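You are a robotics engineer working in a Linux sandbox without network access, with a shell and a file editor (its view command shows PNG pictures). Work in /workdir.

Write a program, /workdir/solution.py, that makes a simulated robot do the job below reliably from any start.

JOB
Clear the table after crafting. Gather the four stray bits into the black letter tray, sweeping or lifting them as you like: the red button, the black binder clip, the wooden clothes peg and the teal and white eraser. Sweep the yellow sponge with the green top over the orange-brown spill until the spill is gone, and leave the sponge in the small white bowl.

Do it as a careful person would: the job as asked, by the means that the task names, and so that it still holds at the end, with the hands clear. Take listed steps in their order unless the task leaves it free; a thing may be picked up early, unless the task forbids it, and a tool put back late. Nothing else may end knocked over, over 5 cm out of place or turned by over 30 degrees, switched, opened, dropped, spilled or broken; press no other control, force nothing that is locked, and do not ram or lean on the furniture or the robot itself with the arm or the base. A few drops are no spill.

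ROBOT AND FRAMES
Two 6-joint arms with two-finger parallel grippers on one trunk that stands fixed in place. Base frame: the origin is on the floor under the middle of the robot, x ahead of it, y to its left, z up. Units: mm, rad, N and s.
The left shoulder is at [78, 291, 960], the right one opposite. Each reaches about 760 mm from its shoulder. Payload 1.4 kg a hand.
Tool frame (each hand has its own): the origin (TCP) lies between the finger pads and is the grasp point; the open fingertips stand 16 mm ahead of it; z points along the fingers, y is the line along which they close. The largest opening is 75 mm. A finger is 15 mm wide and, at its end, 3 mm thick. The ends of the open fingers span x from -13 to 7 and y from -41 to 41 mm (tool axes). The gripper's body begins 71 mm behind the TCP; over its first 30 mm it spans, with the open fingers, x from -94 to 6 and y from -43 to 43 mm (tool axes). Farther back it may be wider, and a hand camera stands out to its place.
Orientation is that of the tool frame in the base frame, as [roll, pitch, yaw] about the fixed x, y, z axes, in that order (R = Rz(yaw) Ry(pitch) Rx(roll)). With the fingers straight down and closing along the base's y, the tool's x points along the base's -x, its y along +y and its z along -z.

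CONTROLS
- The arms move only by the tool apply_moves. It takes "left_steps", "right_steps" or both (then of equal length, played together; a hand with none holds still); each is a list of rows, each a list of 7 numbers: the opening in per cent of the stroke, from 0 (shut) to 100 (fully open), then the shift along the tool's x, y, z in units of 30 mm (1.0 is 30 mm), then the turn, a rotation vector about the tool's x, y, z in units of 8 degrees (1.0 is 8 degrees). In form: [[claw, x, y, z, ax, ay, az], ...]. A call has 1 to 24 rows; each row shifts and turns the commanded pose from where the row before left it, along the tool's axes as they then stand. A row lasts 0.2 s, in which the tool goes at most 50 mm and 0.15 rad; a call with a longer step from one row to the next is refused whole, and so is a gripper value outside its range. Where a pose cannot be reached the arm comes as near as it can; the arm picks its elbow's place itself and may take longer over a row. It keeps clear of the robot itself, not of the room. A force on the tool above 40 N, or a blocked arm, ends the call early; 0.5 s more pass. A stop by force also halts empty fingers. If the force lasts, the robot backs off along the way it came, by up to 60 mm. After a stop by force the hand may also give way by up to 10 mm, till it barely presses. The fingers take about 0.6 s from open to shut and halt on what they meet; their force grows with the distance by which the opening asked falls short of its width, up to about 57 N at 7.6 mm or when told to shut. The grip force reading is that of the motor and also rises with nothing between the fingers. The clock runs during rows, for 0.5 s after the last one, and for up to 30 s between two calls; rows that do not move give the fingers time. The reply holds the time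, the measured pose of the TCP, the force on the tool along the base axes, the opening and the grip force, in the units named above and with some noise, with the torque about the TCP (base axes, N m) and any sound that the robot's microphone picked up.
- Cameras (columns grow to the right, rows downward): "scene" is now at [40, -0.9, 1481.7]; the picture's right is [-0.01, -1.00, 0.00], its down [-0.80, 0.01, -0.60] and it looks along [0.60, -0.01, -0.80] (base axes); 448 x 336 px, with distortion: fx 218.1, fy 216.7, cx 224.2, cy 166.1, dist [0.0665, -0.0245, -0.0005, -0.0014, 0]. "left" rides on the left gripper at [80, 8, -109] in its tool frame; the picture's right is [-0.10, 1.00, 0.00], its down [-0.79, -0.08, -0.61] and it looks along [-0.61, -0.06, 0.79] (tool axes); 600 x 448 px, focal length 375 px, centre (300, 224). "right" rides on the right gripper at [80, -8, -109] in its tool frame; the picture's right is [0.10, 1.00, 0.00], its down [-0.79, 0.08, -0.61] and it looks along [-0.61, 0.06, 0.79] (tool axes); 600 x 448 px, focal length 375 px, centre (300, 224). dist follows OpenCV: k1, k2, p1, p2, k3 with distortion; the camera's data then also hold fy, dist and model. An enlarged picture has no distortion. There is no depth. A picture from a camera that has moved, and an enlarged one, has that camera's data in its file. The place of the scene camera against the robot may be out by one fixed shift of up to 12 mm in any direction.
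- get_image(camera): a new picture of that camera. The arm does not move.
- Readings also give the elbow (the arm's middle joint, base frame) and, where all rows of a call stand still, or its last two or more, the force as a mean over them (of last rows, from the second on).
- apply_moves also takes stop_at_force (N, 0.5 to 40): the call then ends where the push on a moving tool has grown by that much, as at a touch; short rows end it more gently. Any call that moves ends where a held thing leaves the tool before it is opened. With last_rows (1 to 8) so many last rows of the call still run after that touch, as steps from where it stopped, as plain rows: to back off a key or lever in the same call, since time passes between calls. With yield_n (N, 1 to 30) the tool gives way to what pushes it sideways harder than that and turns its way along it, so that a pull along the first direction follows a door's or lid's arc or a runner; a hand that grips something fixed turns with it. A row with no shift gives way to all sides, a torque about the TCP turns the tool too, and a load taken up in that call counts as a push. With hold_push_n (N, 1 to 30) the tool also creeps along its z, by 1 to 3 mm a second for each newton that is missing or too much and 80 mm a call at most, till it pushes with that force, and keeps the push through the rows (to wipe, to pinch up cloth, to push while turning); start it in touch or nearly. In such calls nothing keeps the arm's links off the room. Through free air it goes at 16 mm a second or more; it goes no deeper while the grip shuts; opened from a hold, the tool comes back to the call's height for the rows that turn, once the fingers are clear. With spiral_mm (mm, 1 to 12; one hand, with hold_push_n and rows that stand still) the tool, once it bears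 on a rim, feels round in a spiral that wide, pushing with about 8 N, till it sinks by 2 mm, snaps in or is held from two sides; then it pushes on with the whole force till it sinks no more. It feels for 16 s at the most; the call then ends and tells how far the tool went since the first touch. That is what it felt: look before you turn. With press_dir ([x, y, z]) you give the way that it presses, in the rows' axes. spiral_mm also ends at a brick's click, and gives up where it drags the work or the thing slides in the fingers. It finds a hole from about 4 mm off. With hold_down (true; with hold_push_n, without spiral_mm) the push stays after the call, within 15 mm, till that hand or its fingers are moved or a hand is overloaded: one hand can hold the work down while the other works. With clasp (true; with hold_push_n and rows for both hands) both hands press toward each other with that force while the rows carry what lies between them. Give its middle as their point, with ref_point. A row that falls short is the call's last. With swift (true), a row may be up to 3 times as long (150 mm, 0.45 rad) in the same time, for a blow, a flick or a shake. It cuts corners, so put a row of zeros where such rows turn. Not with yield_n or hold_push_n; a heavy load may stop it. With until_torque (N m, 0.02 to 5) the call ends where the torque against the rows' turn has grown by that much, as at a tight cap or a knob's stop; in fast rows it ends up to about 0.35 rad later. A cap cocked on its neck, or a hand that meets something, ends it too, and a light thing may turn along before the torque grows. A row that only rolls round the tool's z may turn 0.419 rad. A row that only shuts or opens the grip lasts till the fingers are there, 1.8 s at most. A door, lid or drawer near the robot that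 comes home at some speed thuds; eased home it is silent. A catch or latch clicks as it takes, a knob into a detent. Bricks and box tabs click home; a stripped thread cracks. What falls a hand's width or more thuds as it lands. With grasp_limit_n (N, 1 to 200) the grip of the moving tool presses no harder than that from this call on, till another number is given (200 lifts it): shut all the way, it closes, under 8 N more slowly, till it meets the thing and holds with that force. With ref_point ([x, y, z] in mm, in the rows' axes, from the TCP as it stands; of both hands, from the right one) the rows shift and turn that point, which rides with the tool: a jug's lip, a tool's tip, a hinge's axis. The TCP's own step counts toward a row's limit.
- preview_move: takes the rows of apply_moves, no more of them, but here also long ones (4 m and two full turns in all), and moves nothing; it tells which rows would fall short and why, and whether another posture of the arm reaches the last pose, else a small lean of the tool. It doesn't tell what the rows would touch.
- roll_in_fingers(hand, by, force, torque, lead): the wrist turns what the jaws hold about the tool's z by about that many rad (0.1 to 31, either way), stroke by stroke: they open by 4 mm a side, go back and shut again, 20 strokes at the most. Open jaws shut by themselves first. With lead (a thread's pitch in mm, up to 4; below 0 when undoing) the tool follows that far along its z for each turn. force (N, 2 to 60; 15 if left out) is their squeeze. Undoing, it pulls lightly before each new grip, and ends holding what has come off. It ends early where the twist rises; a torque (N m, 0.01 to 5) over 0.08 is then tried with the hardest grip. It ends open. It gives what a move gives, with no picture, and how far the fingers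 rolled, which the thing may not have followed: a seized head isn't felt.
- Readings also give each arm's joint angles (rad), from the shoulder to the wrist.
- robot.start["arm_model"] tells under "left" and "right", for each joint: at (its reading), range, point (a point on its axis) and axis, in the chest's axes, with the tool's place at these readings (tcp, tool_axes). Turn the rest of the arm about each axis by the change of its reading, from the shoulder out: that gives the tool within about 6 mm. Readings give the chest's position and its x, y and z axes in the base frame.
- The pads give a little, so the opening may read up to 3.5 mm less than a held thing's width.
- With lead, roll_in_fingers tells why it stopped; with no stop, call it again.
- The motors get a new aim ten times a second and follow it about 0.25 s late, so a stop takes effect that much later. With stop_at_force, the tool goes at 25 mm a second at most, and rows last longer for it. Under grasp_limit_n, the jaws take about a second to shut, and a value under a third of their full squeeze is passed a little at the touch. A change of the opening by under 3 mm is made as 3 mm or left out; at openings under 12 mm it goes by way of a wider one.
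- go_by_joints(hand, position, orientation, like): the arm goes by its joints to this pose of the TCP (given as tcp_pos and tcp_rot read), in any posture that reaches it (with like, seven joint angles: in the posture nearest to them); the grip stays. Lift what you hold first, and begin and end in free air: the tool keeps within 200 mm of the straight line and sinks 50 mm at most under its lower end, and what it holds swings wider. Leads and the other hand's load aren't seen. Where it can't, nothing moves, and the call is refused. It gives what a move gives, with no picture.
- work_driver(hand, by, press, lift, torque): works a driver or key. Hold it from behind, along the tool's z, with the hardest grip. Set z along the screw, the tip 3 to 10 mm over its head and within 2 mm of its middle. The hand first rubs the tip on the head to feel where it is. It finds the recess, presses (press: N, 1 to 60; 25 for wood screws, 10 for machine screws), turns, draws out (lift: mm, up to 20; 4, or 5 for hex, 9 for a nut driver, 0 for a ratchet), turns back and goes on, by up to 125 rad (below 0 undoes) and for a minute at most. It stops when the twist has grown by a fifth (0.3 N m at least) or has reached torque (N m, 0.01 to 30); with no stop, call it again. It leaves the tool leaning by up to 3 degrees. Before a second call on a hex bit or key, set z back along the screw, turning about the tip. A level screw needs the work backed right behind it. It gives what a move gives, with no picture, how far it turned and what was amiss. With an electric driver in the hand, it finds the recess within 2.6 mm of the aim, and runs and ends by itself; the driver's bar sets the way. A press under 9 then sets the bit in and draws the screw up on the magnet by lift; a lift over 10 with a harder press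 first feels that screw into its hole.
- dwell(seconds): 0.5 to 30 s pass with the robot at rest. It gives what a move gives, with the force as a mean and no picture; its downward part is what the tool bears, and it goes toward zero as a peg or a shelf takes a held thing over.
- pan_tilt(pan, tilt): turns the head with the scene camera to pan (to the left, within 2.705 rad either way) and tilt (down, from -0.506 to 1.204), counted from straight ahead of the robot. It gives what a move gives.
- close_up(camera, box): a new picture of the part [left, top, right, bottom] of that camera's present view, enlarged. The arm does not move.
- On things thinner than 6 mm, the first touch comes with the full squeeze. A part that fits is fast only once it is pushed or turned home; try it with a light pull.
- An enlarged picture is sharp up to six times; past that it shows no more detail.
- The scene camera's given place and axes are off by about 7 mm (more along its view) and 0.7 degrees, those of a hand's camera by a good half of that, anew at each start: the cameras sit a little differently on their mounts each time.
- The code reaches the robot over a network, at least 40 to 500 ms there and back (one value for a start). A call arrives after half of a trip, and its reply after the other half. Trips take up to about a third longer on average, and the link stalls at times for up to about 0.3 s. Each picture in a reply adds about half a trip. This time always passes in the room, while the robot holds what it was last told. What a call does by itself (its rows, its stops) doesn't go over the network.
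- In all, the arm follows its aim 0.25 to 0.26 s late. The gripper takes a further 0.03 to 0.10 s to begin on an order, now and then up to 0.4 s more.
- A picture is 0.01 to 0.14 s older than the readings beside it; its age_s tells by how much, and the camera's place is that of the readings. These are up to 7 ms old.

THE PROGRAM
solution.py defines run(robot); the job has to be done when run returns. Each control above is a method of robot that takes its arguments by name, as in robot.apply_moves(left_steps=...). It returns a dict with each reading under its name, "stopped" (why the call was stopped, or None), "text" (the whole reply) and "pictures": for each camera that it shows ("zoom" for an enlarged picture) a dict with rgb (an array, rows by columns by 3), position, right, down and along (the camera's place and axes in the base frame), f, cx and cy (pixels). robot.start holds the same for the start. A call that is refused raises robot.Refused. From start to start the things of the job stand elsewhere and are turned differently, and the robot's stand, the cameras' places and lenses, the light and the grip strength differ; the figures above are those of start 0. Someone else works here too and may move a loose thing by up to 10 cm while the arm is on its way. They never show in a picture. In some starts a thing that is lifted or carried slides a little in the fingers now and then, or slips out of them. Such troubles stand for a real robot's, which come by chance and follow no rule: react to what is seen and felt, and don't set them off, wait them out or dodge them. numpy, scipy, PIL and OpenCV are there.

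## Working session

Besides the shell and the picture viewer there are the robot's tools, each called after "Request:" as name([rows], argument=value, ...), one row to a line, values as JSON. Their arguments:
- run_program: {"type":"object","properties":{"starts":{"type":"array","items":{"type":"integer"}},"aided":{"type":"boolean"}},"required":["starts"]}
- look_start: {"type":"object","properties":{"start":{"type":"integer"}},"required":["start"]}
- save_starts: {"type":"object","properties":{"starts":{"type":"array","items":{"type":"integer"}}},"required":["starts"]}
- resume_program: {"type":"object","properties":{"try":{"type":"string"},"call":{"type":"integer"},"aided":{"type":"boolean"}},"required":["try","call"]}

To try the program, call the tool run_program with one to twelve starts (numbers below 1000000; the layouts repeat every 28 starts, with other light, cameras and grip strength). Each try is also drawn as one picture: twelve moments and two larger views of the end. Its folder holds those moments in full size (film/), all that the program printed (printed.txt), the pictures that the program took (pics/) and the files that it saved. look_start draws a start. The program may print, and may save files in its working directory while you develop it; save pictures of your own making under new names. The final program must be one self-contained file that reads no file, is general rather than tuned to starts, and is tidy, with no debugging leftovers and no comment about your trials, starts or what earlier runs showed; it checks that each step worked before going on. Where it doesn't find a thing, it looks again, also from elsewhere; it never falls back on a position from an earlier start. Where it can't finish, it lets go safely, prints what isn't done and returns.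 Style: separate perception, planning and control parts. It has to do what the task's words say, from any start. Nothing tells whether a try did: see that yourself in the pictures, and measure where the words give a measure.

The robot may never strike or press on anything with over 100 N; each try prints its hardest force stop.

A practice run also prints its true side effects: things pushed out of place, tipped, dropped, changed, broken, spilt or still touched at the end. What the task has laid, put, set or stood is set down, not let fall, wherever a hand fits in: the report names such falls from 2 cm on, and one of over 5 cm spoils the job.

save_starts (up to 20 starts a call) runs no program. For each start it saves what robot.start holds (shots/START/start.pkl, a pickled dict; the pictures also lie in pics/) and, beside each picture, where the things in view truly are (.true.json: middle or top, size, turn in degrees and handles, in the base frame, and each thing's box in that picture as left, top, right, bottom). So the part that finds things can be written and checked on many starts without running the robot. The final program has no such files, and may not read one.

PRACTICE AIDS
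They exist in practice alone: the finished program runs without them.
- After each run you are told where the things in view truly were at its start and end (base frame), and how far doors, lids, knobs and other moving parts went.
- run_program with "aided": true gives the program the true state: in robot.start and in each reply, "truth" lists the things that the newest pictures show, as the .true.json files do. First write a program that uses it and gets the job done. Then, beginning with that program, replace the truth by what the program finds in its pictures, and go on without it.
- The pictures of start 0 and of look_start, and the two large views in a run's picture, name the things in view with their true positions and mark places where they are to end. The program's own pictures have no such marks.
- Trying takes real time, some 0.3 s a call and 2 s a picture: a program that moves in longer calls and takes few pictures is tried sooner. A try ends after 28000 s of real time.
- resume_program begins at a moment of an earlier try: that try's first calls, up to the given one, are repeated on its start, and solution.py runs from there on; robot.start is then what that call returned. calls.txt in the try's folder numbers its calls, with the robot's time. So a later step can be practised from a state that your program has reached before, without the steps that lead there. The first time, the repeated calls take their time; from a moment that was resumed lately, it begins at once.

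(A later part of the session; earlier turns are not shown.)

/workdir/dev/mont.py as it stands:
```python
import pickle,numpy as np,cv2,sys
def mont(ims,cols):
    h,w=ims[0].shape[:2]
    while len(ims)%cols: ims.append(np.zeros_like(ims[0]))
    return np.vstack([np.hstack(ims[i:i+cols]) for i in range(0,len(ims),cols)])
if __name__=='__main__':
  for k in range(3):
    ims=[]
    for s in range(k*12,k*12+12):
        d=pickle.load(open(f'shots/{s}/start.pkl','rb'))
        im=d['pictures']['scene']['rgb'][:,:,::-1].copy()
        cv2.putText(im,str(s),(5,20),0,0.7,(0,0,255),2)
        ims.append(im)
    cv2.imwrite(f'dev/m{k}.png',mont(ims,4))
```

```bash
cd /workdir/dev; cat p5_job.py; cat dbg.py
```

```text
# ======================================================================================
# Job
# ======================================================================================


class Job:
    TRIES = 5
    LANDMARKS = ("button", "peg", "eraser", "sponge", "bowl")
    CALIBRATION_VIEWS = ((1.2, 300.0), (-1.2, 300.0), (0.0, 240.0), (1.2, 240.0), (-1.2, 240.0), (0.0, 330.0))

    def __init__(self, robot):
        readings = dict(robot.start)
        self.observer = Observer(robot.start)
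        self.calibration, self.things = self.observer.calibration, self.observer.things
        self.arms = {side: Arm(robot, readings, side, self.calibration.arms[side]) for side in SIDES}
        self.cameras = Cameras(robot, readings, self.arms, self.calibration)
        self.gathered = {}          # the bits in the tray, with their places where these are known
        self.spill = None           # the points that the spill covered at first
        self.stain = None           # those that are still to be wiped
        self.stowed = False
        self.grasp = None           # the last one
        self.search_swivels = cycle((0.0, 0.9, -0.9))

    def do(self):
        """Works through the task; returns the parts that are not done."""
        self.park_both()
        for arm in self.arms.values():
            self.persist(self.calibrate, arm)
        self.calibration.settled = True
        self.survey()
        for _ in range(2):
            self.gather_bits()
            if not (self.wiped and self.stowed):
                self.persist(self.use_sponge)
        self.park_both()
        return self.undone()

    @property
    def wiped(self):
        return self.spill is not None and len(self.stain) == 0

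    def undone(self):
        parts = {f"the {name} is not in the tray": name in self.gathered for name in BITS}
        parts.update({"the spill is not gone": self.wiped, "the sponge is not in the bowl": self.stowed})
        return [part for part, done in parts.items() if not done]

    def persist(self, step, *arguments):
        return any(self.attempt(step, *arguments) for _ in range(self.TRIES))

    def attempt(self, step, *arguments):
        """Tries a step once. After a setback it frees the hands and looks at the table afresh."""
        try:
            step(*arguments)
            return True
        except Setback as setback:
            print(f"Setback: {setback}.")
        for arm in self.arms.values():
            for remedy in (self.put_back, self.let_go):
                with suppress(Setback):
                    remedy(arm)
        self.park_both()
        self.survey()
        return False

    # ---- moving about ----

    def arm_for(self, point):
        return self.arms["left" if point[1] > 0.0 else "right"]

    def lift_clear(self, arm):
        """Raises the hand till its fingertips, and what they hold, can pass over the tray."""
        arm.rise_to(hovering(arm.pose)[0][2])

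    def travel(self, arm, pose):
        """Takes one hand to a pose, high over everything and with the other arm out of the way."""
        for other in self.arms.values():
            if other is not arm:
                self.park(other)
        self.lift_clear(arm)
        arm.go(pose)

    def park(self, arm):
        pose = parking_pose(arm.side)
        if arm.off(pose) > 60.0:
            self.lift_clear(arm)
            arm.go(pose)

    def park_both(self):
        for arm in self.arms.values():
            with suppress(Setback):
                self.park(arm)

    def put_back(self, arm):
        if arm.holds:
            self.travel(arm, hovering(self.grasp.pose))
            height = self.grasp.pose[0][2]
            arm.touch_down(2.0, height, height - 10.0)

    def let_go(self, arm):
        if arm.gap < STROKE - 2.0:
            arm.open_to(max(arm.opened, arm.gap + 6.0))
            self.lift_clear(arm)
            arm.open_to(STROKE)

    # ---- looking ----

    def survey(self):
        """Looks over the whole table from the head and brings all that is known up to date."""
        view = self.cameras.from_head(WORK_AREA, tiles=3)
        self.observer.note_table(view)
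        study = self.observer.study(view)
        sightings = self.observer.note(study, ["bowl"])
        if not sightings and not self.observer.note_bowl(study):
            self.things.pop("bowl", None)
        self.stowed = "bowl" in self.things and study.sponge_in(self.things["bowl"])
        for name in (*BITS, "sponge"):
            if not self.notice_in_tray(study, name):
                sightings.update(self.observer.note(study, [name]))
            if name in sightings:
                self.gathered.pop(name, None)
            else:
                self.things.pop(name, None)
        self.notice_spill(study)
        return sightings

    def notice_in_tray(self, study, name):
        if name in BITS and study.in_tray(name):
            self.gathered.setdefault(name, None)
            return True
        return False

    def notice_spill(self, study):
        if self.spill is None:
            self.spill = self.stain = self.observer.find_spill(study)
        return self.spill is not None

    def look_at(self, arm, point, swivel, distance):
        """A study of a point through the hand's camera, or None if the arm cannot look there."""
        pose = plan_view(arm.kinematics, point, swivel, distance)
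        if pose is None:
            return None
        self.travel(arm, pose)
        return self.observer.study(self.cameras.from_hand(arm.side))

    def search(self, name, notice):
        """Takes the hands' cameras over the table till `notice` finds what it is after in a study."""
        swivel = next(self.search_swivels)
        for arm in self.arms.values():
            for point in search_points(arm.side):
                study = self.look_at(arm, point, swivel, 330.0)
                if study and notice(study):
                    return
        raise Setback(f"the {name} is nowhere to be seen")

    def locate(self, name):
        """Searches for a thing that the head has not seen."""
        if name not in self.things:
            self.search(name, lambda study: self.notice_in_tray(study, name) or self.observer.note(study, [name], 18))

    def calibrate(self, arm):
        """Shows the things on the arm's side to its camera from many sides, and fits the arm's errors."""
        before = self.survey()
        marks = {name: Landmark(replace(sighting.thing), [sighting]) for name, sighting in before.items()
                 if name in self.LANDMARKS and self.arm_for(sighting.thing.foot) is arm}
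        if not marks:
            raise Setback(f"there is nothing for the {arm.side} hand to take its bearings from")
        self.calibration.start_over(arm.side, list(marks.values()))
        for mark, (swivel, distance) in zip(cycle(marks.values()), self.CALIBRATION_VIEWS):
            study = self.look_at(arm, mark.thing.foot, swivel, distance)
            if study:
                self.observer.note_bearings(study, marks)
        self.park(arm)
        after = self.survey()
        for name in marks:
            if name not in after or after[name].shift_from(before[name]) > 3.0:
                raise Setback(f"the {name} has been moved")

    # ---- taking and carrying things ----

    def obstacles(self, *apart_from):
        return [thing for name, thing in self.things.items() if name not in apart_from]

    def grasp_for(self, name, like=None):
        thing = self.things[name]
        arm = self.arm_for(thing.foot).kinematics
        if name in BITS:
            return plan_grasp(arm, thing, self.obstacles(name), like, tray_goals(arm, self.things.get("tray")))
        obstacles = self.obstacles(name, "bowl" if thing.floor > TABLE_Z else None)
        return plan_grasp(arm, thing, obstacles, like, sponge_goals(arm, self.stain, self.things.get("bowl")))

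    def shift_seen(self, arm, name):
        """Looks with the hand's camera; returns how far the thing lies from where it was thought to be."""
        before = self.things[name]
        study = self.observer.study(self.cameras.from_hand(arm.side))
        self.observer.note(study, [bit for bit in BITS if bit in self.things and bit != name], least_trusted=22)
        if not self.observer.note(study, [name]):
            raise Setback(f"the {name} is not where it was seen")
        return np.linalg.norm(self.things[name].foot - before.foot)

    def approach(self, arm, name):
        """Brings the open hand just above a thing, following it if it has been moved."""
        grasp, looked_from = self.grasp_for(name), None
        for _ in range(7):
            if grasp is None or self.arm_for(grasp.thing.foot) is not arm:
                raise Setback(f"there is no way to take the {name}")
            if looked_from is not None and grasp.is_like(looked_from):
                if np.linalg.norm((arm.pose[0] - grasp.pose[0])[:2]) > 12.0:
                    self.travel(arm, hovering(grasp.pose))
                arm.settle(raised(grasp.pose, grasp.thing.shape.size[2] - GRIPS[name].tips + 10.0))
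                if self.shift_seen(arm, name) < 3.0:
                    return grasp
            else:
                self.travel(arm, plan_hover(arm.kinematics, grasp))
                arm.open_to(grasp.opening)
                self.shift_seen(arm, name)
            grasp, looked_from = self.grasp_for(name, like=grasp.pose[1]), grasp
        raise Setback(f"the {name} does not stay in one place")

    def take(self, name):
        """Grips a thing and lifts it; returns the arm and the grasp as it came about."""
        arm, grip = self.arm_for(self.things[name].foot), GRIPS[name]
        self.grasp = grasp = self.approach(arm, name)
        height = grasp.pose[0][2]
        if grip.tips:
            arm.go(grasp.pose, pace=10.0, within=4.0)
        elif arm.touch_down(2.0, height, height - 10.0) > height + 6.0:
            raise Setback(f"a finger has landed on top of something at the {name}")
        if not arm.shut(grip):
            raise Setback(f"the fingers have missed the {name}")
        grasp.pose = arm.pose
        self.lift_clear(arm)
        return arm, grasp

    def stays_put(self, name):
        """Sees from the head whether the tray or the bowl is still in its place under the hand."""
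        before = self.things[name]
        study = self.observer.study(self.cameras.from_head(around(before, 110.0)))
        if name == "bowl":
            self.observer.note_bowl(study)
        else:
            self.observer.note(study, [name], least_trusted=14)
        if np.linalg.norm(self.things[name].foot - before.foot) > 12.0:
            return False
        self.things[name] = before
        return True

    # ---- the bits ----

    def gather_bits(self):
        """Gathers the bits, those with most room around them first, till the head sees none left."""
        tries = dict.fromkeys(BITS, 0)

        def effort(name):
            grasp = self.grasp_for(name) if name in self.things else None
            return tries[name], -min(grasp.room, 8.0) if grasp else np.inf

        while left := [name for name in BITS if name not in self.gathered and tries[name] < self.TRIES]:
            name = min(left, key=effort)
            tries[name] += 1
            if self.attempt(self.gather, name) and len(left) == 1:
                self.park_both()
                self.survey()

    def gather(self, name):
        self.locate("tray")
        self.locate(name)
        if name in self.gathered:
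            return
        arm, grasp = self.take(name)
        pose = self.carry_over_tray(arm, grasp)
        height = pose[0][2]
        if arm.touch_down(2.0, height, height - 12.0) > height + 15.0:
            raise Setback("something is in the way above the tray's floor")
        self.gathered[name] = grasp.thing_at(pose)
        del self.things[name]
        arm.open_to(grasp.opening)
        self.lift_clear(arm)

    def carry_over_tray(self, arm, grasp):
        for _ in range(3):
            pose = plan_tray_place(arm.kinematics, grasp, self.things["tray"], list(filter(None, self.gathered.values())))
            if pose is None:
                raise Setback("the tray is out of reach")
            self.travel(arm, hovering(pose))
            if self.stays_put("tray"):
                return pose
        raise Setback("the tray does not stay in one place")

    # ---- the sponge ----

    def use_sponge(self):
        if self.spill is None:
            self.search("spill", self.notice_spill)
        self.locate("bowl")
        self.locate("sponge")
        arm, grasp = self.take("sponge")
        for _ in range(4):
            if not self.wiped:
                self.wipe(arm, grasp)
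                self.check_spill(arm, grasp)
        self.put_in_bowl(arm, grasp)

    def wipe(self, arm, grasp):
        strokes = plan_strokes(arm.kinematics, grasp, self.stain, self.obstacles("sponge"), self.observer.table_edge)
        if strokes is None:
            raise Setback("there is no room to wipe")
        self.travel(arm, hovering(strokes[0][0]))
        for start, end in strokes * 3:
            arm.go(raised(start, SKIM), pace=25.0, within=6.0)
            arm.touch_down(1.0, start[0][2], start[0][2] - 6.0)
            arm.slide(end[0] - start[0], 10.0, **arm.pressing(1.0))
            arm.rise_to(end[0][2] + SKIM)
        arm.go(raised(strokes[-1][0], SKIM), pace=25.0)

    def check_spill(self, arm, grasp):
        """Holds the sponge aside and sees from the head what is left of the spill."""
        for pose in plan_asides(arm.kinematics, grasp, self.spill):
            self.travel(arm, pose)
            stain = self.observer.study(self.cameras.from_head(bounds(self.spill, 70.0))).remains(self.spill)
            if stain is not None:
                self.stain = stain
                return
        raise Setback("the spill's place cannot be seen")

    def put_in_bowl(self, arm, grasp):
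        pose = self.carry_over_bowl(arm, grasp)
        arm.touch_down(2.0, pose[0][2] - 5.0, pose[0][2] - 12.0)
        arm.open_to(STROKE)
        self.park(arm)
        self.survey()
        if not self.stowed:
            raise Setback("the sponge has not settled in the bowl")

    def carry_over_bowl(self, arm, grasp):
        for _ in range(3):
            pose = plan_bowl_place(arm.kinematics, grasp, self.things["bowl"], self.obstacles("sponge", "bowl"))
            if pose is None:
                raise Setback("the bowl is out of reach")
            self.travel(arm, hovering(pose))
            if self.stays_put("bowl"):
                arm.settle(raised(pose, 10.0))
                if self.stays_put("bowl"):
                    return pose
        raise Setback("the bowl does not stay in one place")


def run(robot):
    for part in Job(robot).do():
        print(f"Not done: {part}.")
"""development wrappers: record every reply, print positions"""
import sys,pickle,time; sys.path.insert(0,'/workdir/dev')
import importlib, sol; importlib.reload(sol)
from sol import *
np.set_printoptions(precision=1,suppress=True,linewidth=170)
class Rec:
    def __init__(s,robot): s._r=robot; s.start=robot.start; s.Refused=robot.Refused; s.log=[('start',{},robot.start)]
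    def __getattr__(s,n):
        def f(**kw):
            r=getattr(s._r,n)(**kw); s.log.append((n,kw,r)); return r
        return f
    def save(s): pickle.dump(s.log,open('log.pkl','wb'))
def tipz(arm): return placed(tip_corners(arm.gap),arm.pose)[:,2].min()-TABLE_Z
def show(arm,tag,target=None):
    r=arm.readings; p,R=arm.pose
    e='' if target is None else f"err(tool) {target[1].T@(p-target[0])} rot {np.degrees(turn_vector(target[1].T@R))}"
    print(f"{tag} t={r['clock']} tipz {tipz(arm):.1f} {e} F {r[arm.side+'_contact_force']} gap {arm.gap} grip {r[arm.side+'_grip_force']} {r['stopped'] or ''}")
def trace(names=('settle','touch_down','shut','open_to')):
    """prints the arm's state after these Arm methods"""
    for n in names:
        def wrapd(f,n=n):
            def g(self,*a,**k):
                r=f(self,*a,**k); show(self,'  '+n,a[0] if n in('settle','go') else None); return r
            return g
        setattr(Arm,n,wrapd(getattr(Arm,n)))
class EndOfLog(BaseException): pass
class Replay:
    """feeds a logged run back to the program"""
    class Refused(Exception): pass
    def __init__(s,run,stop=10**9): s.log=pickle.load(open(run+'/log.pkl','rb')); s.start=s.log[0][2]; s.k=0; s.stop=stop
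    def __getattr__(s,n):
        def f(**kw):
            s.k+=1
            if s.k>=min(len(s.log),s.stop) or s.log[s.k][0]!=n: raise EndOfLog(s.k,n)
            return s.log[s.k][2]
        return f
class Hybrid:
    """replays a logged run up to call k, then goes on with the real (resumed) robot"""
    def __init__(s,robot,run,k): s._r=robot; s.Refused=robot.Refused; s.old=pickle.load(open('/workdir/runs/'+run+'/log.pkl','rb'))[:k+1]; s.start=s.old[0][2]; s.n=0
    def __getattr__(s,n):
        def f(**kw):
            s.n+=1
            if s.n<len(s.old):
                assert s.old[s.n][0]==n,(s.n,n,s.old[s.n][0]); return s.old[s.n][2]
            return getattr(s._r,n)(**kw)
        return f
def true(reply,name):
    return next(([round(v) for v in t['centre']] for t in reply.get('truth') or [] if t['name']==name),None)
def full(robot,patch=None,out='.'):
    """runs the real program, with a trace to trace.txt and the log to log.pkl"""
    import contextlib,builtins
    rec=Rec(robot); f=open(out+'/trace.txt','w')
    def quiet(fn):
        def g(*a,**k):
            with contextlib.redirect_stdout(f): return fn(*a,**k)
        return g
    global show
    show=quiet(show); trace(('settle','touch_down','shut','open_to'))
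    def loud(*a): builtins.print(f'[{len(rec.log)-1}]',*a); builtins.print(f'[{len(rec.log)-1}]',*a,file=f)
    sol.print=loud
    for n in ('calibrate','gather','use_sponge','wipe','check_spill','put_in_bowl','survey','search'):
        def w(fn,n=n):
            def g(self,*a):
                builtins.print(f'[{len(rec.log)-1}]',n,[x for x in a if isinstance(x,str)],file=f); r=fn(self,*a)
                if n=='survey': builtins.print('     ',{k:np.round(v.place[:2]).tolist() for k,v in self.things.items()},'in tray',list(self.gathered),self.stowed,file=f)
                if n=='check_spill': builtins.print('      left',len(self.stain),file=f)
                return r
            return g
        setattr(Job,n,w(getattr(Job,n)))
    views={}; old=Observer.study
    def study(self,view):
        st=old(self,view); k=len(rec.log)-1; tray=self.things.get('tray')
        truth=next((e[2]['truth'] for e in rec.log[::-1] if e[2].get('truth')),None)
        views[k]=dict(k=k,view={**vars(view),'missing':None,'rgb':cv2.imencode('.png',np.round(view.rgb).astype(np.uint8))[1]},camera=(st.position,st.axes),edge=self.table_edge,
                      blind=np.packbits(st.blind),tray=None if tray is None else tray.place.copy(),slack=st.slack,truth=truth,things={n:t.place.copy() for n,t in self.things.items()})
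        return st
    Observer.study=study
    if patch: patch(rec)
    try: sol.run(rec)
    finally:
        f.close(); pickle.dump(views,open(out+'/views.pkl','wb'))
        if out=='.': rec.save()
def load_views(run): return pickle.load(open(run+'/views.pkl','rb'))
def restudy(v):
    rgb=cv2.imdecode(v['view']['rgb'],1); h,w=rgb.shape[:2]; view=View(**{**v['view'],'rgb':rgb,'missing':np.zeros((h,w),bool)})
    tray=None if v['tray'] is None else Thing('tray',SHAPES['tray'][0],v['tray'])
    return Study(view,v['camera'],v['edge'],cv2.morphologyEx(np.unpackbits(v['blind'])[:h*w].reshape(h,w),cv2.MORPH_OPEN,np.ones((11,11)))>0,tray,v['slack'])
TRUE_NAMES={'button':'button','clip':'binder clip','peg':'clothes peg','eraser':'eraser','sponge':'sponge','bowl':'small bowl','tray':'letter tray'}
```

```bash
cd /workdir; cat runs/018_start26/trace.txt; ls runs/018_start26; cat dev/t_plan.py; cat dev/pics.py; cat dev/moved.py
```

```text
[4] calibrate []
[4] survey []
      {'tray': [452.0, -51.0], 'bowl': [527.0, -471.0], 'button': [453.0, 184.0], 'clip': [442.0, 80.0], 'peg': [511.0, 299.0], 'eraser': [316.0, 294.0], 'sponge': [334.0, -457.0]} in tray [] False
[21] survey []
      {'tray': [452.0, -51.0], 'bowl': [528.0, -472.0], 'button': [454.0, 184.0], 'clip': [442.0, 80.0], 'peg': [512.0, 300.0], 'eraser': [317.0, 295.0], 'sponge': [335.0, -458.0]} in tray [] False
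[24] calibrate []
[24] survey []
      {'tray': [452.0, -51.0], 'bowl': [528.0, -473.0], 'button': [454.0, 184.0], 'clip': [443.0, 80.0], 'peg': [512.0, 300.0], 'eraser': [317.0, 295.0], 'sponge': [335.0, -458.0]} in tray [] False
[42] survey []
      {'tray': [448.0, -52.0], 'bowl': [522.0, -472.0], 'button': [451.0, 182.0], 'clip': [439.0, 78.0], 'peg': [509.0, 298.0], 'eraser': [314.0, 293.0], 'sponge': [330.0, -457.0]} in tray [] False
[45] survey []
      {'tray': [448.0, -52.0], 'bowl': [522.0, -472.0], 'button': [451.0, 182.0], 'clip': [438.0, 78.0], 'peg': [509.0, 298.0], 'eraser': [314.0, 293.0], 'sponge': [330.0, -457.0]} in tray [] False
[48] gather ['button']
  open_to t=81.6 tipz 100.5  F [-3.8, 1.9, -0.1] gap 39.9 grip 0.1 
  settle t=86.6 tipz 14.0 err(tool) [ 0.5 -0.3 -0.1] rot [ 0.3 -0.1  0. ] F [-2.1, 1.4, 1.2] gap 39.9 grip 0.1 
  touch_down t=89.6 tipz 2.8  F [-0.9, 0.0, 5.2] gap 39.9 grip 0.0 
  shut t=92.8 tipz 3.1  F [-2.4, 1.2, 5.2] gap 20.8 grip 17.1 
  touch_down t=109.4 tipz 10.0  F [1.4, -1.7, 3.3] gap 20.8 grip 17.0 
  open_to t=110.3 tipz 9.9  F [-0.3, -0.7, 3.6] gap 39.6 grip 0.0 
[69] gather ['peg']
  open_to t=120.2 tipz 93.4  F [0.8, -0.3, 1.0] gap 35.6 grip 0.0 
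  settle t=129.4 tipz 18.3 err(tool) [ 0.7 -0.9  1.6] rot [0.1 0.1 0.1] F [-0.7, 1.5, 1.7] gap 35.6 grip 0.2 
  settle t=132.3 tipz 21.3 err(tool) [-0.2  0.3 -1.3] rot [ 0.  -0.  -0.3] F [0.1, 0.1, 1.1] gap 35.6 grip 0.0 
  touch_down t=135.7 tipz 3.6  F [2.2, 1.3, 4.0] gap 35.6 grip 0.1 
  shut t=139.1 tipz 3.5  F [3.6, 0.8, 4.0] gap 12.2 grip 19.4 
  touch_down t=157.2 tipz 11.4  F [-1.2, -0.1, 2.9] gap 12.2 grip 19.0 
  open_to t=158.1 tipz 10.8  F [0.7, -1.1, 3.9] gap 36.3 grip 0.1 
[98] gather ['eraser']
  open_to t=166.3 tipz 96.9  F [2.2, -0.5, -1.0] gap 46.2 grip 0.1 
  settle t=170.6 tipz 21.8 err(tool) [-0.5  1.2  0.2] rot [0.  0.1 0.1] F [-0.1, 0.7, 2.1] gap 46.2 grip 0.0 
  touch_down t=178.3 tipz 0.5  F [-0.6, 0.1, 5.6] gap 46.2 grip 0.0 
  shut t=181.9 tipz 0.4  F [1.0, -0.1, 5.6] gap 21.4 grip 16.9 
  touch_down t=197.4 tipz 74.3  F [2.4, -1.4, 4.7] gap 21.4 grip 16.4 
[117] Setback: something is in the way above the tray's floor.
  touch_down t=220.1 tipz 6.4  F [-2.1, -0.8, 4.6] gap 21.4 grip 16.5 
  open_to t=221.5 tipz 6.5  F [-0.3, -0.1, 0.6] gap 46.5 grip 0.2 
  open_to t=225.1 tipz 95.5  F [-0.7, 1.2, -1.4] gap 74.9 grip 0.1 
[133] survey []
      {'tray': [448.0, -52.0], 'bowl': [522.0, -471.0], 'clip': [438.0, 78.0], 'eraser': [317.0, 292.0], 'sponge': [330.0, -457.0]} in tray ['button', 'peg'] False
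[136] gather ['clip']
[136] Setback: there is no way to take the clip.
[136] survey []
      {'tray': [448.0, -53.0], 'bowl': [522.0, -472.0], 'clip': [438.0, 78.0], 'eraser': [317.0, 293.0], 'sponge': [330.0, -457.0]} in tray ['button', 'peg'] False
[139] gather ['eraser']
  open_to t=243.2 tipz 97.4  F [-0.5, 0.3, 0.1] gap 44.9 grip 0.0 
  settle t=246.1 tipz 23.2 err(tool) [-0.7 -0.1 -1.2] rot [ 0.  -0.2  0. ] F [0.5, 1.8, 1.1] gap 44.9 grip 0.0 
  touch_down t=253.7 tipz 0.5  F [-1.5, 0.7, 5.3] gap 44.9 grip 0.0 
  shut t=257.1 tipz 0.4  F [1.5, -1.3, 4.4] gap 21.4 grip 16.9 
  touch_down t=272.4 tipz 13.4  F [-0.7, 0.9, 3.8] gap 21.4 grip 16.5 
  open_to t=273.3 tipz 13.2  F [0.5, -0.1, 3.5] gap 46.5 grip 0.0 
[162] gather ['clip']
[162] Setback: there is no way to take the clip.
  open_to t=277.8 tipz 101.0  F [0.4, -0.9, -0.8] gap 52.5 grip 0.1 
  open_to t=278.8 tipz 98.6  F [3.7, -3.9, 0.4] gap 74.9 grip 0.0 
[166] survey []
      {'tray': [448.0, -52.0], 'bowl': [522.0, -472.0], 'clip': [439.0, 80.0], 'sponge': [330.0, -457.0]} in tray ['button', 'peg', 'eraser'] False
[169] gather ['clip']
  open_to t=294.9 tipz 99.1  F [-3.2, 1.9, 0.3] gap 36.0 grip 0.0 
[172] Setback: there is no way to take the clip.
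  open_to t=296.3 tipz 98.3  F [-3.3, 3.1, -0.4] gap 41.9 grip 0.1 
  open_to t=297.3 tipz 93.9  F [-3.9, 1.3, -0.3] gap 74.9 grip 0.1 
[175] survey []
      {'tray': [448.0, -52.0], 'bowl': [522.0, -471.0], 'clip': [439.0, 80.0], 'sponge': [330.0, -457.0]} in tray ['button', 'peg', 'eraser'] False
[178] gather ['clip']
  open_to t=311.2 tipz 95.7  F [-3.6, 1.2, -1.3] gap 36.0 grip 0.0 
[181] Setback: there is no way to take the clip.
  open_to t=312.6 tipz 95.0  F [-3.4, 1.6, -0.4] gap 41.9 grip 0.0 
  open_to t=313.6 tipz 90.7  F [-3.0, 2.1, -0.7] gap 74.9 grip 0.1 
[184] survey []
      {'tray': [448.0, -52.0], 'bowl': [522.0, -472.0], 'clip': [439.0, 80.0], 'sponge': [330.0, -457.0]} in tray ['button', 'peg', 'eraser'] False
[187] gather ['clip']
  open_to t=327.0 tipz 95.0  F [-2.9, 1.4, -1.2] gap 36.0 grip 0.0 
[190] Setback: there is no way to take the clip.
  open_to t=328.6 tipz 94.1  F [-3.2, 1.3, 0.3] gap 41.9 grip 0.1 
  open_to t=329.6 tipz 89.8  F [-2.6, 1.4, 0.6] gap 74.9 grip 0.2 
[193] survey []
      {'tray': [448.0, -52.0], 'bowl': [522.0, -471.0], 'clip': [439.0, 79.0], 'sponge': [330.0, -457.0]} in tray ['button', 'peg', 'eraser'] False
[196] use_sponge []
  open_to t=339.5 tipz 108.5  F [0.9, -0.5, 2.0] gap 74.9 grip 0.1 
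  settle t=342.7 tipz 41.6 err(tool) [ 1.  -0.3  0.3] rot [-0.1  0.2  0. ] F [0.5, -0.8, 2.4] gap 74.9 grip 0.0 
  shut t=348.4 tipz 8.4  F [-0.3, -0.6, 2.0] gap 49.5 grip 5.8 
[206] wipe []
  touch_down t=368.6 tipz 7.6  F [-0.2, -0.5, 4.6] gap 44.6 grip 6.6 
  touch_down t=389.4 tipz 8.5  F [0.0, -0.3, 2.5] gap 44.6 grip 6.3 
  touch_down t=410.5 tipz 8.9  F [0.3, 0.0, 1.8] gap 44.6 grip 6.7 
  touch_down t=431.6 tipz 8.2  F [-1.0, -0.2, 3.1] gap 44.6 grip 6.3 
  touch_down t=454.1 tipz 7.0  F [-1.1, 0.3, 2.9] gap 44.6 grip 6.8 
  touch_down t=475.1 tipz 7.8  F [-0.4, -1.1, 3.4] gap 44.6 grip 6.0 
[287] check_spill []
      left 0
[291] put_in_bowl []
  settle t=493.1 tipz 64.6 err(tool) [-0.1 -0.1 -0.3] rot [ 0.1 -0.   0.1] F [-2.1, 0.9, 0.8] gap 44.6 grip 6.2 
  touch_down t=501.6 tipz 43.3  F [1.2, -0.8, 3.3] gap 44.6 grip 5.5 
  open_to t=502.6 tipz 40.9  F [-1.9, -0.2, 1.3] gap 74.9 grip 0.0 
[306] survey []
      {'tray': [448.0, -53.0], 'bowl': [522.0, -471.0], 'clip': [439.0, 79.0], 'sponge': [508.0, -446.0]} in tray ['button', 'peg', 'eraser'] True
[309] gather ['clip']
  open_to t=518.9 tipz 95.6  F [-3.5, 1.2, -0.9] gap 36.0 grip 0.1 
[312] Setback: there is no way to take the clip.
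  open_to t=520.5 tipz 94.6  F [-3.8, 2.1, -0.3] gap 41.9 grip 0.0 
  open_to t=521.5 tipz 89.0  F [-3.4, 0.5, 0.6] gap 74.9 grip 0.0 
[315] survey []
      {'tray': [448.0, -52.0], 'bowl': [522.0, -471.0], 'clip': [439.0, 79.0], 'sponge': [509.0, -446.0]} in tray ['button', 'peg', 'eraser'] True
[318] gather ['clip']
  open_to t=535.4 tipz 95.8  F [-3.2, 1.0, 0.0] gap 36.0 grip 0.2 
[322] Setback: there is no way to take the clip.
  open_to t=537.0 tipz 94.9  F [-2.0, 0.9, -0.3] gap 41.9 grip 0.1 
  open_to t=538.0 tipz 89.8  F [-1.6, 1.4, 0.7] gap 74.9 grip 0.1 
[325] survey []
      {'tray': [448.0, -52.0], 'bowl': [522.0, -471.0], 'clip': [439.0, 80.0], 'sponge': [508.0, -446.0]} in tray ['button', 'peg', 'eraser'] True
[328] gather ['clip']
  open_to t=551.4 tipz 94.9  F [-2.9, 1.8, -0.8] gap 36.0 grip 0.0 
[331] Setback: there is no way to take the clip.
  open_to t=552.9 tipz 94.1  F [-3.7, 1.7, -0.2] gap 41.9 grip 0.0 
  open_to t=553.9 tipz 89.9  F [-3.0, 2.1, -0.3] gap 74.9 grip 0.1 
[334] survey []
      {'tray': [448.0, -52.0], 'bowl': [522.0, -471.0], 'clip': [439.0, 79.0], 'sponge': [509.0, -446.0]} in tray ['button', 'peg', 'eraser'] True
[337] gather ['clip']
  open_to t=567.6 tipz 94.7  F [-4.1, 0.5, 0.4] gap 36.0 grip 0.1 
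[340] Setback: there is no way to take the clip.
  open_to t=569.2 tipz 93.7  F [-2.7, 1.4, 0.2] gap 41.9 grip 0.1 
  open_to t=570.2 tipz 88.0  F [-2.6, 1.2, -0.2] gap 74.9 grip 0.1 
[343] survey []
      {'tray': [448.0, -52.0], 'bowl': [522.0, -471.0], 'clip': [439.0, 80.0], 'sponge': [509.0, -446.0]} in tray ['button', 'peg', 'eraser'] True
[346] gather ['clip']
  open_to t=583.4 tipz 91.9  F [-3.4, 0.7, 0.6] gap 36.0 grip 0.0 
[349] Setback: there is no way to take the clip.
  open_to t=585.1 tipz 91.0  F [0.2, -0.8, 1.7] gap 41.9 grip 0.1 
  open_to t=586.2 tipz 86.9  F [-3.1, 0.7, -0.2] gap 74.9 grip 0.0 
[352] survey []
      {'tray': [448.0, -52.0], 'bowl': [522.0, -471.0], 'clip': [439.0, 79.0], 'sponge': [509.0, -446.0]} in tray ['button', 'peg', 'eraser'] True
[355] Not done: the clip is not in the tray.
calls.txt
film
film.png
log.pkl
pics
printed.txt
solution.py
trace.txt
views.pkl
"""plans every grasp, place, stroke from the true layouts"""
from dbg import *
import json,sys
for n in map(int,sys.argv[1:]):
    start=pickle.load(open(f'../shots/{n}/start.pkl','rb')); T={}
    for c in ('scene','left','right'):
        for t in json.load(open(f'../shots/{n}/pics/000_{c}.true.json'))['things']:
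            for k,v in TRUE_NAMES.items():
                if t['name']==v: T[k]=Thing(k,SHAPES[k][0],np.r_[t['centre'][:2],np.radians(t.get('yaw',0)+(90 if k=='tray' else 0))])
    A={s:Kinematics(start,s) for s in SIDES}; out=[]; t0=time.process_time(); G=[]
    for k in BITS:
        if k not in T: continue
        g=plan_grasp(A['left'],T[k],[t for o,t in T.items() if o!=k],None,tray_goals(A['left'],T['tray']))
        p=g and plan_tray_place(A['left'],g,T['tray'],G)
        if p: G.append(g.thing_at(p))
        out.append(f"{k[0]}:"+('NO' if g is None else f"r{g.room:.0f} l{np.degrees(np.arccos(-g.pose[1][2,2])):.0f} "+('NOPLACE' if p is None else f"t{np.degrees(np.arccos(min(1,(p[1]@g.pose[1].T)[2,2]))):.0f}")))
    if 'sponge' in T and 'bowl' in T:
      for yaw in (0,.8,1.6,2.4):
        T['sponge'].place[2]=yaw
        a=np.linspace(0,6.28,40); st=T['tray'].foot+[-35,-190,0]+np.c_[31*np.cos(a),38*np.sin(a),0*a]
        g=plan_grasp(A['right'],T['sponge'],[t for o,t in T.items() if o!='sponge'],None,sponge_goals(A['right'],st,T['bowl']))
        s=g and plan_strokes(A['right'],g,st,[T['tray'],T['bowl']],T['tray'].foot[0]-150); p=g and plan_bowl_place(A['right'],g,T['bowl'],[T['tray']])
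        out.append('s:'+('NO' if g is None else f"r{g.room:.0f} l{np.degrees(np.arccos(-g.pose[1][2,2])):.0f} "+('NOWIPE' if s is None else f"{len(s)}x{np.linalg.norm(s[0][0][0]-s[0][1][0]):.0f}")+(' NOBOWL' if p is None else f" t{np.degrees(np.arccos(min(1,(p[1]@g.pose[1].T)[2,2]))):.0f}")+f" a{len(list(plan_asides(A['right'],g,st)))}"))
    print(n,' | '.join(out),f'{time.process_time()-t0:.0f}s',flush=True)
"""pics.py RUN|- cols width [from] : montage of the pictures in a Rec log (index list or slice)"""
import pickle,numpy as np,cv2,sys,glob
sys.path.insert(0,'/workdir/dev')
from mont import mont
run=sys.argv[1] if sys.argv[1]!='-' else sorted(glob.glob('/workdir/runs/*_start*'))[-1]
L=pickle.load(open(run+'/log.pkl','rb')); cols=int(sys.argv[2]); w=int(sys.argv[3]); h=int(w*.747)
P=[(i,k,p) for i,e in enumerate(L) for k,p in (e[2].get('pictures') or {}).items()]
sel=sys.argv[4]
if ':' in sel:
    a,b=sel.split(':'); P=P[int(a):int(b) if b else None] if a.startswith('-') else [p for p in P if int(a)<=p[0]<=int(b or 9999)]
else: P=[p for p in P if str(p[0]) in sel.split(',')]
ims=[]
for i,k,p in P:
    im=p['rgb'][:,:,::-1]; s=min(w/im.shape[1],h/im.shape[0]); o=np.zeros((h,w,3),np.uint8)
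    im=cv2.resize(im,(int(im.shape[1]*s),int(im.shape[0]*s)),interpolation=cv2.INTER_AREA if s<1 else cv2.INTER_CUBIC); o[:im.shape[0],:im.shape[1]]=im
    cv2.putText(o,f"{i} {k}",(4,16),0,0.5,(0,255,255),1); ims.append(o)
cv2.imwrite('/workdir/dev/v.png',mont(ims,cols))
"""when did things move?"""
import pickle,sys,numpy as np
run=sys.argv[1]; names=sys.argv[2:] or ['letter tray','small bowl']
L=pickle.load(open('../runs/'+run+'/log.pkl','rb')); last={}
for i,e in enumerate(L):
    r=e[2]
    if 'clock' in r: rd=r
    for t in r.get('truth') or []:
        if t['name'] in names:
            c=np.array(t['centre'])
            if t['name'] not in last or np.linalg.norm(c-last[t['name']])>1.5:
                last[t['name']]=c; s='left' if 'left_steps' in e[1] else 'right'
                print(i,e[0],[k for k in e[1] if 'steps' not in k],t['name'],c,t.get('yaw'),t.get('tilt'),s,rd[s+'_tcp_pos'],rd[s+'_contact_force'],rd[s+'_finger_gap'])
```

```bash
cd /workdir; cat runs/018_start24/trace.txt; cat runs/018_start20/trace.txt
```

```text
[4] calibrate []
[4] survey []
      {'tray': [499.0, -55.0], 'bowl': [579.0, -289.0], 'button': [519.0, 199.0], 'clip': [492.0, 157.0], 'peg': [559.0, 93.0], 'eraser': [408.0, 144.0], 'sponge': [399.0, -515.0]} in tray [] False
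[25] survey []
      {'tray': [494.0, -56.0], 'bowl': [575.0, -292.0], 'button': [513.0, 198.0], 'clip': [486.0, 156.0], 'peg': [553.0, 92.0], 'eraser': [402.0, 143.0], 'sponge': [395.0, -519.0]} in tray [] False
[28] calibrate []
[28] survey []
      {'tray': [494.0, -56.0], 'bowl': [575.0, -292.0], 'button': [513.0, 198.0], 'clip': [486.0, 156.0], 'peg': [553.0, 92.0], 'eraser': [402.0, 143.0], 'sponge': [395.0, -519.0]} in tray [] False
[47] survey []
      {'tray': [490.0, -57.0], 'bowl': [571.0, -293.0], 'button': [510.0, 198.0], 'clip': [482.0, 156.0], 'peg': [549.0, 92.0], 'eraser': [398.0, 144.0], 'sponge': [391.0, -522.0]} in tray [] False
[50] survey []
      {'tray': [490.0, -57.0], 'bowl': [571.0, -293.0], 'button': [510.0, 198.0], 'clip': [482.0, 156.0], 'peg': [549.0, 92.0], 'eraser': [398.0, 144.0], 'sponge': [391.0, -522.0]} in tray [] False
[53] gather ['button']
  open_to t=98.4 tipz 98.3  F [-0.1, 0.7, 0.7] gap 40.0 grip 0.1 
  settle t=104.8 tipz 14.5 err(tool) [-0.3 -1.1 -0.6] rot [ 0.4 -0.1 -0.1] F [0.3, -0.2, 1.6] gap 40.0 grip 0.0 
  settle t=107.5 tipz 15.1 err(tool) [-0.7 -0.6 -1. ] rot [ 0.1 -0.   0.2] F [-0.7, 0.0, 2.8] gap 40.0 grip 0.1 
  touch_down t=112.4 tipz -4.4  F [-1.0, -0.3, 5.2] gap 40.0 grip 0.7 
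  shut t=115.7 tipz -5.0  F [-2.9, 0.7, 5.4] gap 20.7 grip 16.4 
  touch_down t=133.4 tipz 1.4  F [-1.4, 1.8, 5.2] gap 20.7 grip 16.3 
  open_to t=134.5 tipz 0.9  F [-3.8, 3.4, 4.3] gap 39.8 grip 0.6 
[79] gather ['clip']
  open_to t=144.6 tipz 93.7  F [2.3, -2.2, -0.5] gap 45.9 grip 0.1 
  settle t=151.4 tipz 34.2 err(tool) [ 0.6 -0.6  0.6] rot [ 0.1  0.  -0.2] F [1.2, 0.0, 1.2] gap 45.9 grip 0.0 
  touch_down t=158.9 tipz -4.3  F [-0.8, 0.6, 6.2] gap 45.9 grip 0.0 
  shut t=162.7 tipz -4.4  F [-2.4, 1.1, 4.8] gap 20.4 grip 11.5 
  touch_down t=180.5 tipz 2.4  F [-0.8, 0.8, 4.3] gap 20.2 grip 10.6 
  open_to t=181.6 tipz 2.6  F [0.6, 0.1, 4.9] gap 46.2 grip 0.0 
[105] gather ['peg']
  open_to t=190.7 tipz 97.9  F [0.8, -0.4, -0.5] gap 35.6 grip 0.0 
  settle t=200.5 tipz 19.8 err(tool) [ 0.6 -0.4 -0.3] rot [ 0.2  0.1 -0.2] F [0.4, 0.5, 2.2] gap 35.6 grip 0.1 
  touch_down t=205.4 tipz -6.2  F [-2.0, 2.0, 6.2] gap 35.6 grip 0.0 
  shut t=209.1 tipz -5.7  F [-3.2, 1.6, 3.6] gap 12.0 grip 16.8 
  touch_down t=225.6 tipz -0.1  F [-2.6, 2.5, 3.8] gap 12.0 grip 16.7 
  open_to t=226.6 tipz -0.0  F [-2.3, 0.7, 4.1] gap 36.1 grip 0.1 
[131] gather ['eraser']
  open_to t=237.2 tipz 100.3  F [4.7, -2.1, -0.2] gap 45.9 grip 0.1 
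  settle t=243.2 tipz 21.2 err(tool) [-0.8  0.5  0.9] rot [ 0.1 -0.1 -0. ] F [-0.4, 0.3, 2.0] gap 45.9 grip 0.1 
  touch_down t=249.9 tipz -3.2  F [0.1, 0.5, 5.0] gap 45.9 grip 0.2 
  shut t=253.6 tipz -3.7  F [-0.5, 0.0, 6.1] gap 21.6 grip 16.6 
  touch_down t=271.4 tipz 1.2  F [-2.1, 1.5, 3.8] gap 21.6 grip 16.3 
  open_to t=272.5 tipz 1.2  F [-1.0, 0.2, 4.9] gap 46.5 grip 0.1 
[157] survey []
      {'tray': [499.0, -51.0], 'bowl': [571.0, -293.0], 'sponge': [391.0, -522.0]} in tray ['button', 'clip', 'peg', 'eraser'] False
[160] use_sponge []
  open_to t=288.3 tipz 107.2  F [-1.9, -0.3, 0.4] gap 75.0 grip 0.1 
  settle t=293.9 tipz 42.1 err(tool) [0.5 0.2 0.1] rot [-0.2 -0.   0.1] F [-4.3, 1.2, 0.2] gap 75.0 grip 0.1 
  shut t=300.6 tipz 9.5  F [-1.5, 1.8, 2.1] gap 45.1 grip 5.8 
[171] wipe []
  touch_down t=323.4 tipz 11.4  F [-1.5, 0.2, 4.6] gap 39.2 grip 6.6 
  touch_down t=340.5 tipz 13.2  F [-0.9, -0.3, 3.3] gap 39.2 grip 6.3 
  touch_down t=358.0 tipz 12.2  F [-0.3, -0.3, 3.5] gap 39.2 grip 6.4 
  touch_down t=375.0 tipz 13.2  F [-0.8, 0.8, 3.7] gap 39.2 grip 6.4 
  touch_down t=390.8 tipz 12.7  F [-0.4, 0.7, 2.6] gap 39.2 grip 6.3 
  touch_down t=409.2 tipz 12.4  F [-0.2, 0.5, 4.0] gap 39.2 grip 6.7 
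[237] check_spill []
      left 41
[242] wipe []
  touch_down t=448.2 tipz 11.2  F [-1.4, -0.4, 4.2] gap 39.2 grip 6.6 
  touch_down t=464.9 tipz 12.5  F [0.5, 0.2, 3.3] gap 39.2 grip 6.6 
  touch_down t=482.9 tipz 11.8  F [-0.3, 0.0, 4.2] gap 39.2 grip 6.5 
  touch_down t=499.9 tipz 13.1  F [-1.2, -1.4, 4.5] gap 39.2 grip 6.3 
  touch_down t=517.8 tipz 11.8  F [-1.0, 0.9, 4.6] gap 39.2 grip 6.1 
  touch_down t=533.3 tipz 13.9  F [0.7, -1.1, 3.4] gap 39.2 grip 5.8 
[313] check_spill []
      left 0
[318] put_in_bowl []
  settle t=558.0 tipz 65.6 err(tool) [-0.3 -0.1  0. ] rot [-0.1  0.  -0.2] F [-1.6, -0.7, 0.3] gap 39.2 grip 5.7 
  touch_down t=564.3 tipz 43.3  F [-1.1, 0.2, 3.1] gap 39.2 grip 5.6 
  open_to t=565.4 tipz 42.6  F [-0.8, -0.6, 2.6] gap 75.0 grip 0.1 
[333] survey []
      {'tray': [499.0, -51.0], 'bowl': [571.0, -293.0], 'sponge': [569.0, -297.0]} in tray ['button', 'clip', 'peg', 'eraser'] True
[4] calibrate []
[4] survey []
      {'tray': [509.0, -17.0], 'bowl': [581.0, -396.0], 'button': [457.0, 290.0], 'clip': [554.0, 249.0], 'peg': [499.0, 270.0], 'eraser': [469.0, 134.0], 'sponge': [442.0, -437.0]} in tray [] False
[24] survey []
      {'tray': [491.0, -6.0], 'bowl': [562.0, -380.0], 'button': [440.0, 299.0], 'clip': [536.0, 259.0], 'peg': [482.0, 280.0], 'eraser': [452.0, 144.0], 'sponge': [426.0, -422.0]} in tray [] False
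[27] calibrate []
[27] survey []
      {'tray': [492.0, -6.0], 'bowl': [562.0, -380.0], 'button': [440.0, 299.0], 'clip': [536.0, 259.0], 'peg': [482.0, 280.0], 'eraser': [452.0, 144.0], 'sponge': [426.0, -422.0]} in tray [] False
[46] survey []
      {'tray': [489.0, -5.0], 'bowl': [562.0, -378.0], 'button': [438.0, 300.0], 'clip': [535.0, 259.0], 'peg': [481.0, 280.0], 'eraser': [451.0, 144.0], 'sponge': [426.0, -420.0]} in tray [] False
[49] survey []
      {'tray': [491.0, -5.0], 'bowl': [562.0, -378.0], 'button': [438.0, 299.0], 'clip': [535.0, 259.0], 'peg': [481.0, 280.0], 'eraser': [451.0, 144.0], 'sponge': [426.0, -420.0]} in tray [] False
[52] gather ['button']
  open_to t=94.2 tipz 94.3  F [-3.9, 1.0, 0.5] gap 40.0 grip 0.0 
  settle t=101.2 tipz 13.7 err(tool) [-0.9  0.3  0.2] rot [-0.4 -0.1 -0.2] F [-1.9, 0.1, 1.3] gap 40.0 grip 0.0 
  touch_down t=105.9 tipz -3.2  F [-1.4, 0.5, 5.3] gap 40.0 grip 0.4 
  shut t=109.0 tipz -3.8  F [-3.7, 0.5, 6.4] gap 20.6 grip 16.5 
  touch_down t=133.9 tipz 1.3  F [-2.2, 1.6, 5.0] gap 20.6 grip 16.5 
  open_to t=135.0 tipz 1.4  F [-2.0, 0.7, 3.5] gap 39.4 grip 0.1 
[77] gather ['clip']
  open_to t=150.5 tipz 95.7  F [0.0, -0.5, -1.1] gap 45.6 grip 0.0 
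  open_to t=153.2 tipz 101.5  F [-7.9, -0.7, -1.4] gap 45.6 grip 0.1 
  settle t=163.1 tipz 33.1 err(tool) [0.2 3.3 1.6] rot [-0.6 -0.  -0.1] F [-4.9, 0.2, -0.3] gap 45.6 grip 0.0 
  settle t=170.0 tipz 34.7 err(tool) [-0.3 -0.2  0.2] rot [ 0.3 -0.2  0.2] F [-2.0, 0.0, 0.9] gap 45.6 grip 0.1 
  touch_down t=175.8 tipz -4.1  F [-0.8, 1.3, 4.6] gap 45.6 grip 0.3 
  shut t=179.8 tipz -4.9  F [-4.5, 1.1, 4.5] gap 17.3 grip 13.2 
[100] Setback: it has slipped from the fingers.
  open_to t=182.8 tipz 20.5  F [-0.9, -0.5, -0.7] gap 46.6 grip 0.1 
  open_to t=186.4 tipz 94.7  F [8.3, 0.0, -0.4] gap 75.0 grip 0.0 
[105] survey []
      {'tray': [477.0, -1.0], 'bowl': [562.0, -378.0], 'clip': [546.0, 236.0], 'peg': [481.0, 280.0], 'eraser': [451.0, 143.0], 'sponge': [426.0, -420.0]} in tray ['button'] False
[108] gather ['peg']
  open_to t=203.1 tipz 97.5  F [1.6, 0.5, 0.9] gap 36.6 grip 0.0 
  settle t=212.8 tipz 20.4 err(tool) [-0.5  0.2 -0.4] rot [-0.1  0.3  0.1] F [-0.3, 1.2, 2.1] gap 36.6 grip 0.0 
  touch_down t=217.7 tipz -3.0  F [-1.9, 0.9, 4.6] gap 36.6 grip 0.4 
  shut t=221.2 tipz -3.7  F [0.3, -0.5, 5.2] gap 13.3 grip 11.4 
  touch_down t=238.1 tipz 2.3  F [-1.8, 0.8, 5.2] gap 13.3 grip 10.5 
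  open_to t=239.5 tipz 2.1  F [-4.4, 2.7, 5.3] gap 36.0 grip 0.0 
[134] gather ['eraser']
  open_to t=248.6 tipz 97.6  F [-0.6, -1.3, -1.1] gap 46.2 grip 0.1 
  settle t=255.2 tipz 23.5 err(tool) [-1.1 -0.2 -0.9] rot [-0.  -0.1  0.5] F [-0.1, 0.3, 3.1] gap 46.2 grip 0.0 
  touch_down t=260.4 tipz -4.0  F [-1.7, 1.6, 6.4] gap 46.1 grip 0.1 
  shut t=263.4 tipz -3.0  F [-1.1, 0.8, 2.8] gap 23.0 grip 18.7 
  touch_down t=282.8 tipz 0.1  F [-3.6, 2.2, 4.2] gap 22.3 grip 19.3 
  open_to t=283.8 tipz -0.7  F [-1.9, 1.3, 3.9] gap 46.2 grip 0.1 
[160] gather ['clip']
  open_to t=292.5 tipz 97.2  F [-4.1, -0.9, -0.1] gap 46.2 grip 0.0 
  open_to t=294.9 tipz 93.7  F [-6.2, -0.1, -1.4] gap 46.2 grip 0.0 
  settle t=299.8 tipz 36.5 err(tool) [ 0.4 -0.4 -0.5] rot [ 0.  -0.1  0.1] F [2.2, 0.6, 1.6] gap 46.2 grip 0.0 
  touch_down t=307.0 tipz -4.2  F [-3.4, 0.5, 4.7] gap 46.4 grip 0.1 
  shut t=310.7 tipz -5.0  F [-5.2, 0.4, 5.0] gap 24.8 grip 14.2 
  touch_down t=328.2 tipz 1.8  F [-4.9, 4.4, 4.9] gap 24.8 grip 15.1 
  open_to t=329.2 tipz 1.9  F [-4.1, 3.1, 5.5] gap 45.7 grip 0.1 
[189] survey []
      {'tray': [495.0, -2.0], 'bowl': [562.0, -378.0], 'sponge': [426.0, -420.0]} in tray ['button', 'peg', 'eraser', 'clip'] False
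[192] use_sponge []
  open_to t=343.1 tipz 104.9  F [-4.5, 0.5, -0.5] gap 75.0 grip 0.0 
  settle t=349.1 tipz 41.8 err(tool) [ 1.3  0.3 -0.2] rot [ 0.1  0.2 -0.2] F [-4.4, -0.3, 1.4] gap 75.0 grip 0.1 
  shut t=355.2 tipz 8.5  F [0.3, -0.1, 1.7] gap 43.2 grip 5.6 
[204] wipe []
  touch_down t=373.6 tipz 9.1  F [-0.2, 0.1, 3.5] gap 40.3 grip 6.1 
  touch_down t=393.3 tipz 11.4  F [-0.8, -0.2, 4.1] gap 40.3 grip 5.6 
  touch_down t=413.7 tipz 10.7  F [-0.1, 1.7, 3.7] gap 40.3 grip 6.3 
  touch_down t=434.2 tipz 11.3  F [-0.4, -0.7, 2.3] gap 40.3 grip 5.9 
  touch_down t=457.3 tipz 9.4  F [0.1, 0.5, 4.4] gap 40.3 grip 6.0 
  touch_down t=477.6 tipz 10.9  F [-0.4, -0.4, 3.4] gap 40.3 grip 5.8 
[284] check_spill []
      left 54
[288] wipe []
  touch_down t=506.9 tipz 8.9  F [-0.4, -0.8, 2.9] gap 40.3 grip 6.1 
  touch_down t=524.4 tipz 10.4  F [-1.4, 0.3, 3.0] gap 40.3 grip 6.4 
  touch_down t=541.2 tipz 10.4  F [-0.5, 1.1, 3.5] gap 40.3 grip 6.3 
  touch_down t=558.0 tipz 10.4  F [-0.8, 1.2, 3.9] gap 40.3 grip 6.5 
  touch_down t=574.7 tipz 9.5  F [-2.5, 0.2, 3.5] gap 40.3 grip 6.2 
  touch_down t=591.5 tipz 10.5  F [0.3, 1.3, 3.2] gap 40.3 grip 6.2 
[362] check_spill []
      left 0
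[366] put_in_bowl []
  settle t=613.4 tipz 69.4 err(tool) [-3.6 -1.4 -4.3] rot [ 0.3 -0.8 -0.3] F [6.9, -0.7, 2.9] gap 40.1 grip 5.7 
  touch_down t=621.1 tipz 43.0  F [2.7, -0.8, 4.6] gap 40.1 grip 6.3 
  open_to t=622.1 tipz 41.6  F [1.2, -0.6, 1.6] gap 75.0 grip 0.0 
[382] survey []
      {'tray': [495.0, -2.0], 'bowl': [562.0, -378.0], 'sponge': [565.0, -368.0]} in tray ['button', 'peg', 'eraser', 'clip'] True
```

```bash
cd /workdir/dev; python pics.py ../runs/018_start26 3 520 170,171,172,173,174,180,181; python - <<'E'
import pickle,numpy as np
L=pickle.load(open('../runs/018_start26/log.pkl','rb'))
for t in L[0][2]['truth']: print(t)
E
```

```text
{'name': 'button', 'centre': [446.0, 181.0, 762.0], 'size': [22.0, 21.0, 4.0], 'yaw': 163.0, 'tilt': 0, 'foot_top_z': [760.0, 764.0]}
{'name': 'letter tray', 'centre': [440.0, -50.0, 792.0], 'size': [220.0, 300.0, 65.0], 'yaw': -90.0, 'tilt': 0, 'foot_top_z': [760.0, 825.0]}
{'name': 'binder clip', 'centre': [432.0, 86.0, 772.0], 'size': [35.0, 13.0, 25.0], 'yaw': 176.0, 'tilt': 0, 'foot_top_z': [760.0, 785.0]}
{'name': 'clothes peg', 'centre': [501.0, 292.0, 765.0], 'size': [72.0, 8.0, 10.0], 'yaw': -36.0, 'tilt': 0, 'foot_top_z': [760.0, 770.0]}
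{'name': 'eraser', 'centre': [309.0, 291.0, 766.0], 'size': [62.0, 22.0, 12.0], 'yaw': 97.0, 'tilt': 0, 'foot_top_z': [760.0, 772.0]}
{'name': 'sponge', 'centre': [326.0, -458.0, 776.0], 'corners': [[359.0, -500.0, 777.0], [352.0, -411.0, 789.0], [292.0, -416.0, 777.0], [300.0, -505.0, 763.0]], 'top_z': 792.0}
{'name': 'small bowl', 'centre': [518.0, -472.0, 783.0], 'size': [110.0, 107.0, 46.0], 'yaw': -117.0, 'tilt': 0, 'foot_top_z': [760.0, 806.0]}
{'name': 'clothes peg jaw', 'centre': [509.0, 297.0, 765.0], 'moves': 'turns', 'axis': [0.0, 0.0, 1.0], 'pivot': [501.0, 297.0, 765.0], 'now': -0.0, 'shut_open': [0.0, 22.0]}
{'name': 'binder clip jaw', 'centre': [425.0, 76.0, 772.0], 'moves': 'turns', 'axis': [0.0, 0.0, 1.0], 'pivot': [431.0, 79.0, 772.0], 'now': -0.0, 'shut_open': [0.0, 40.0]}
```

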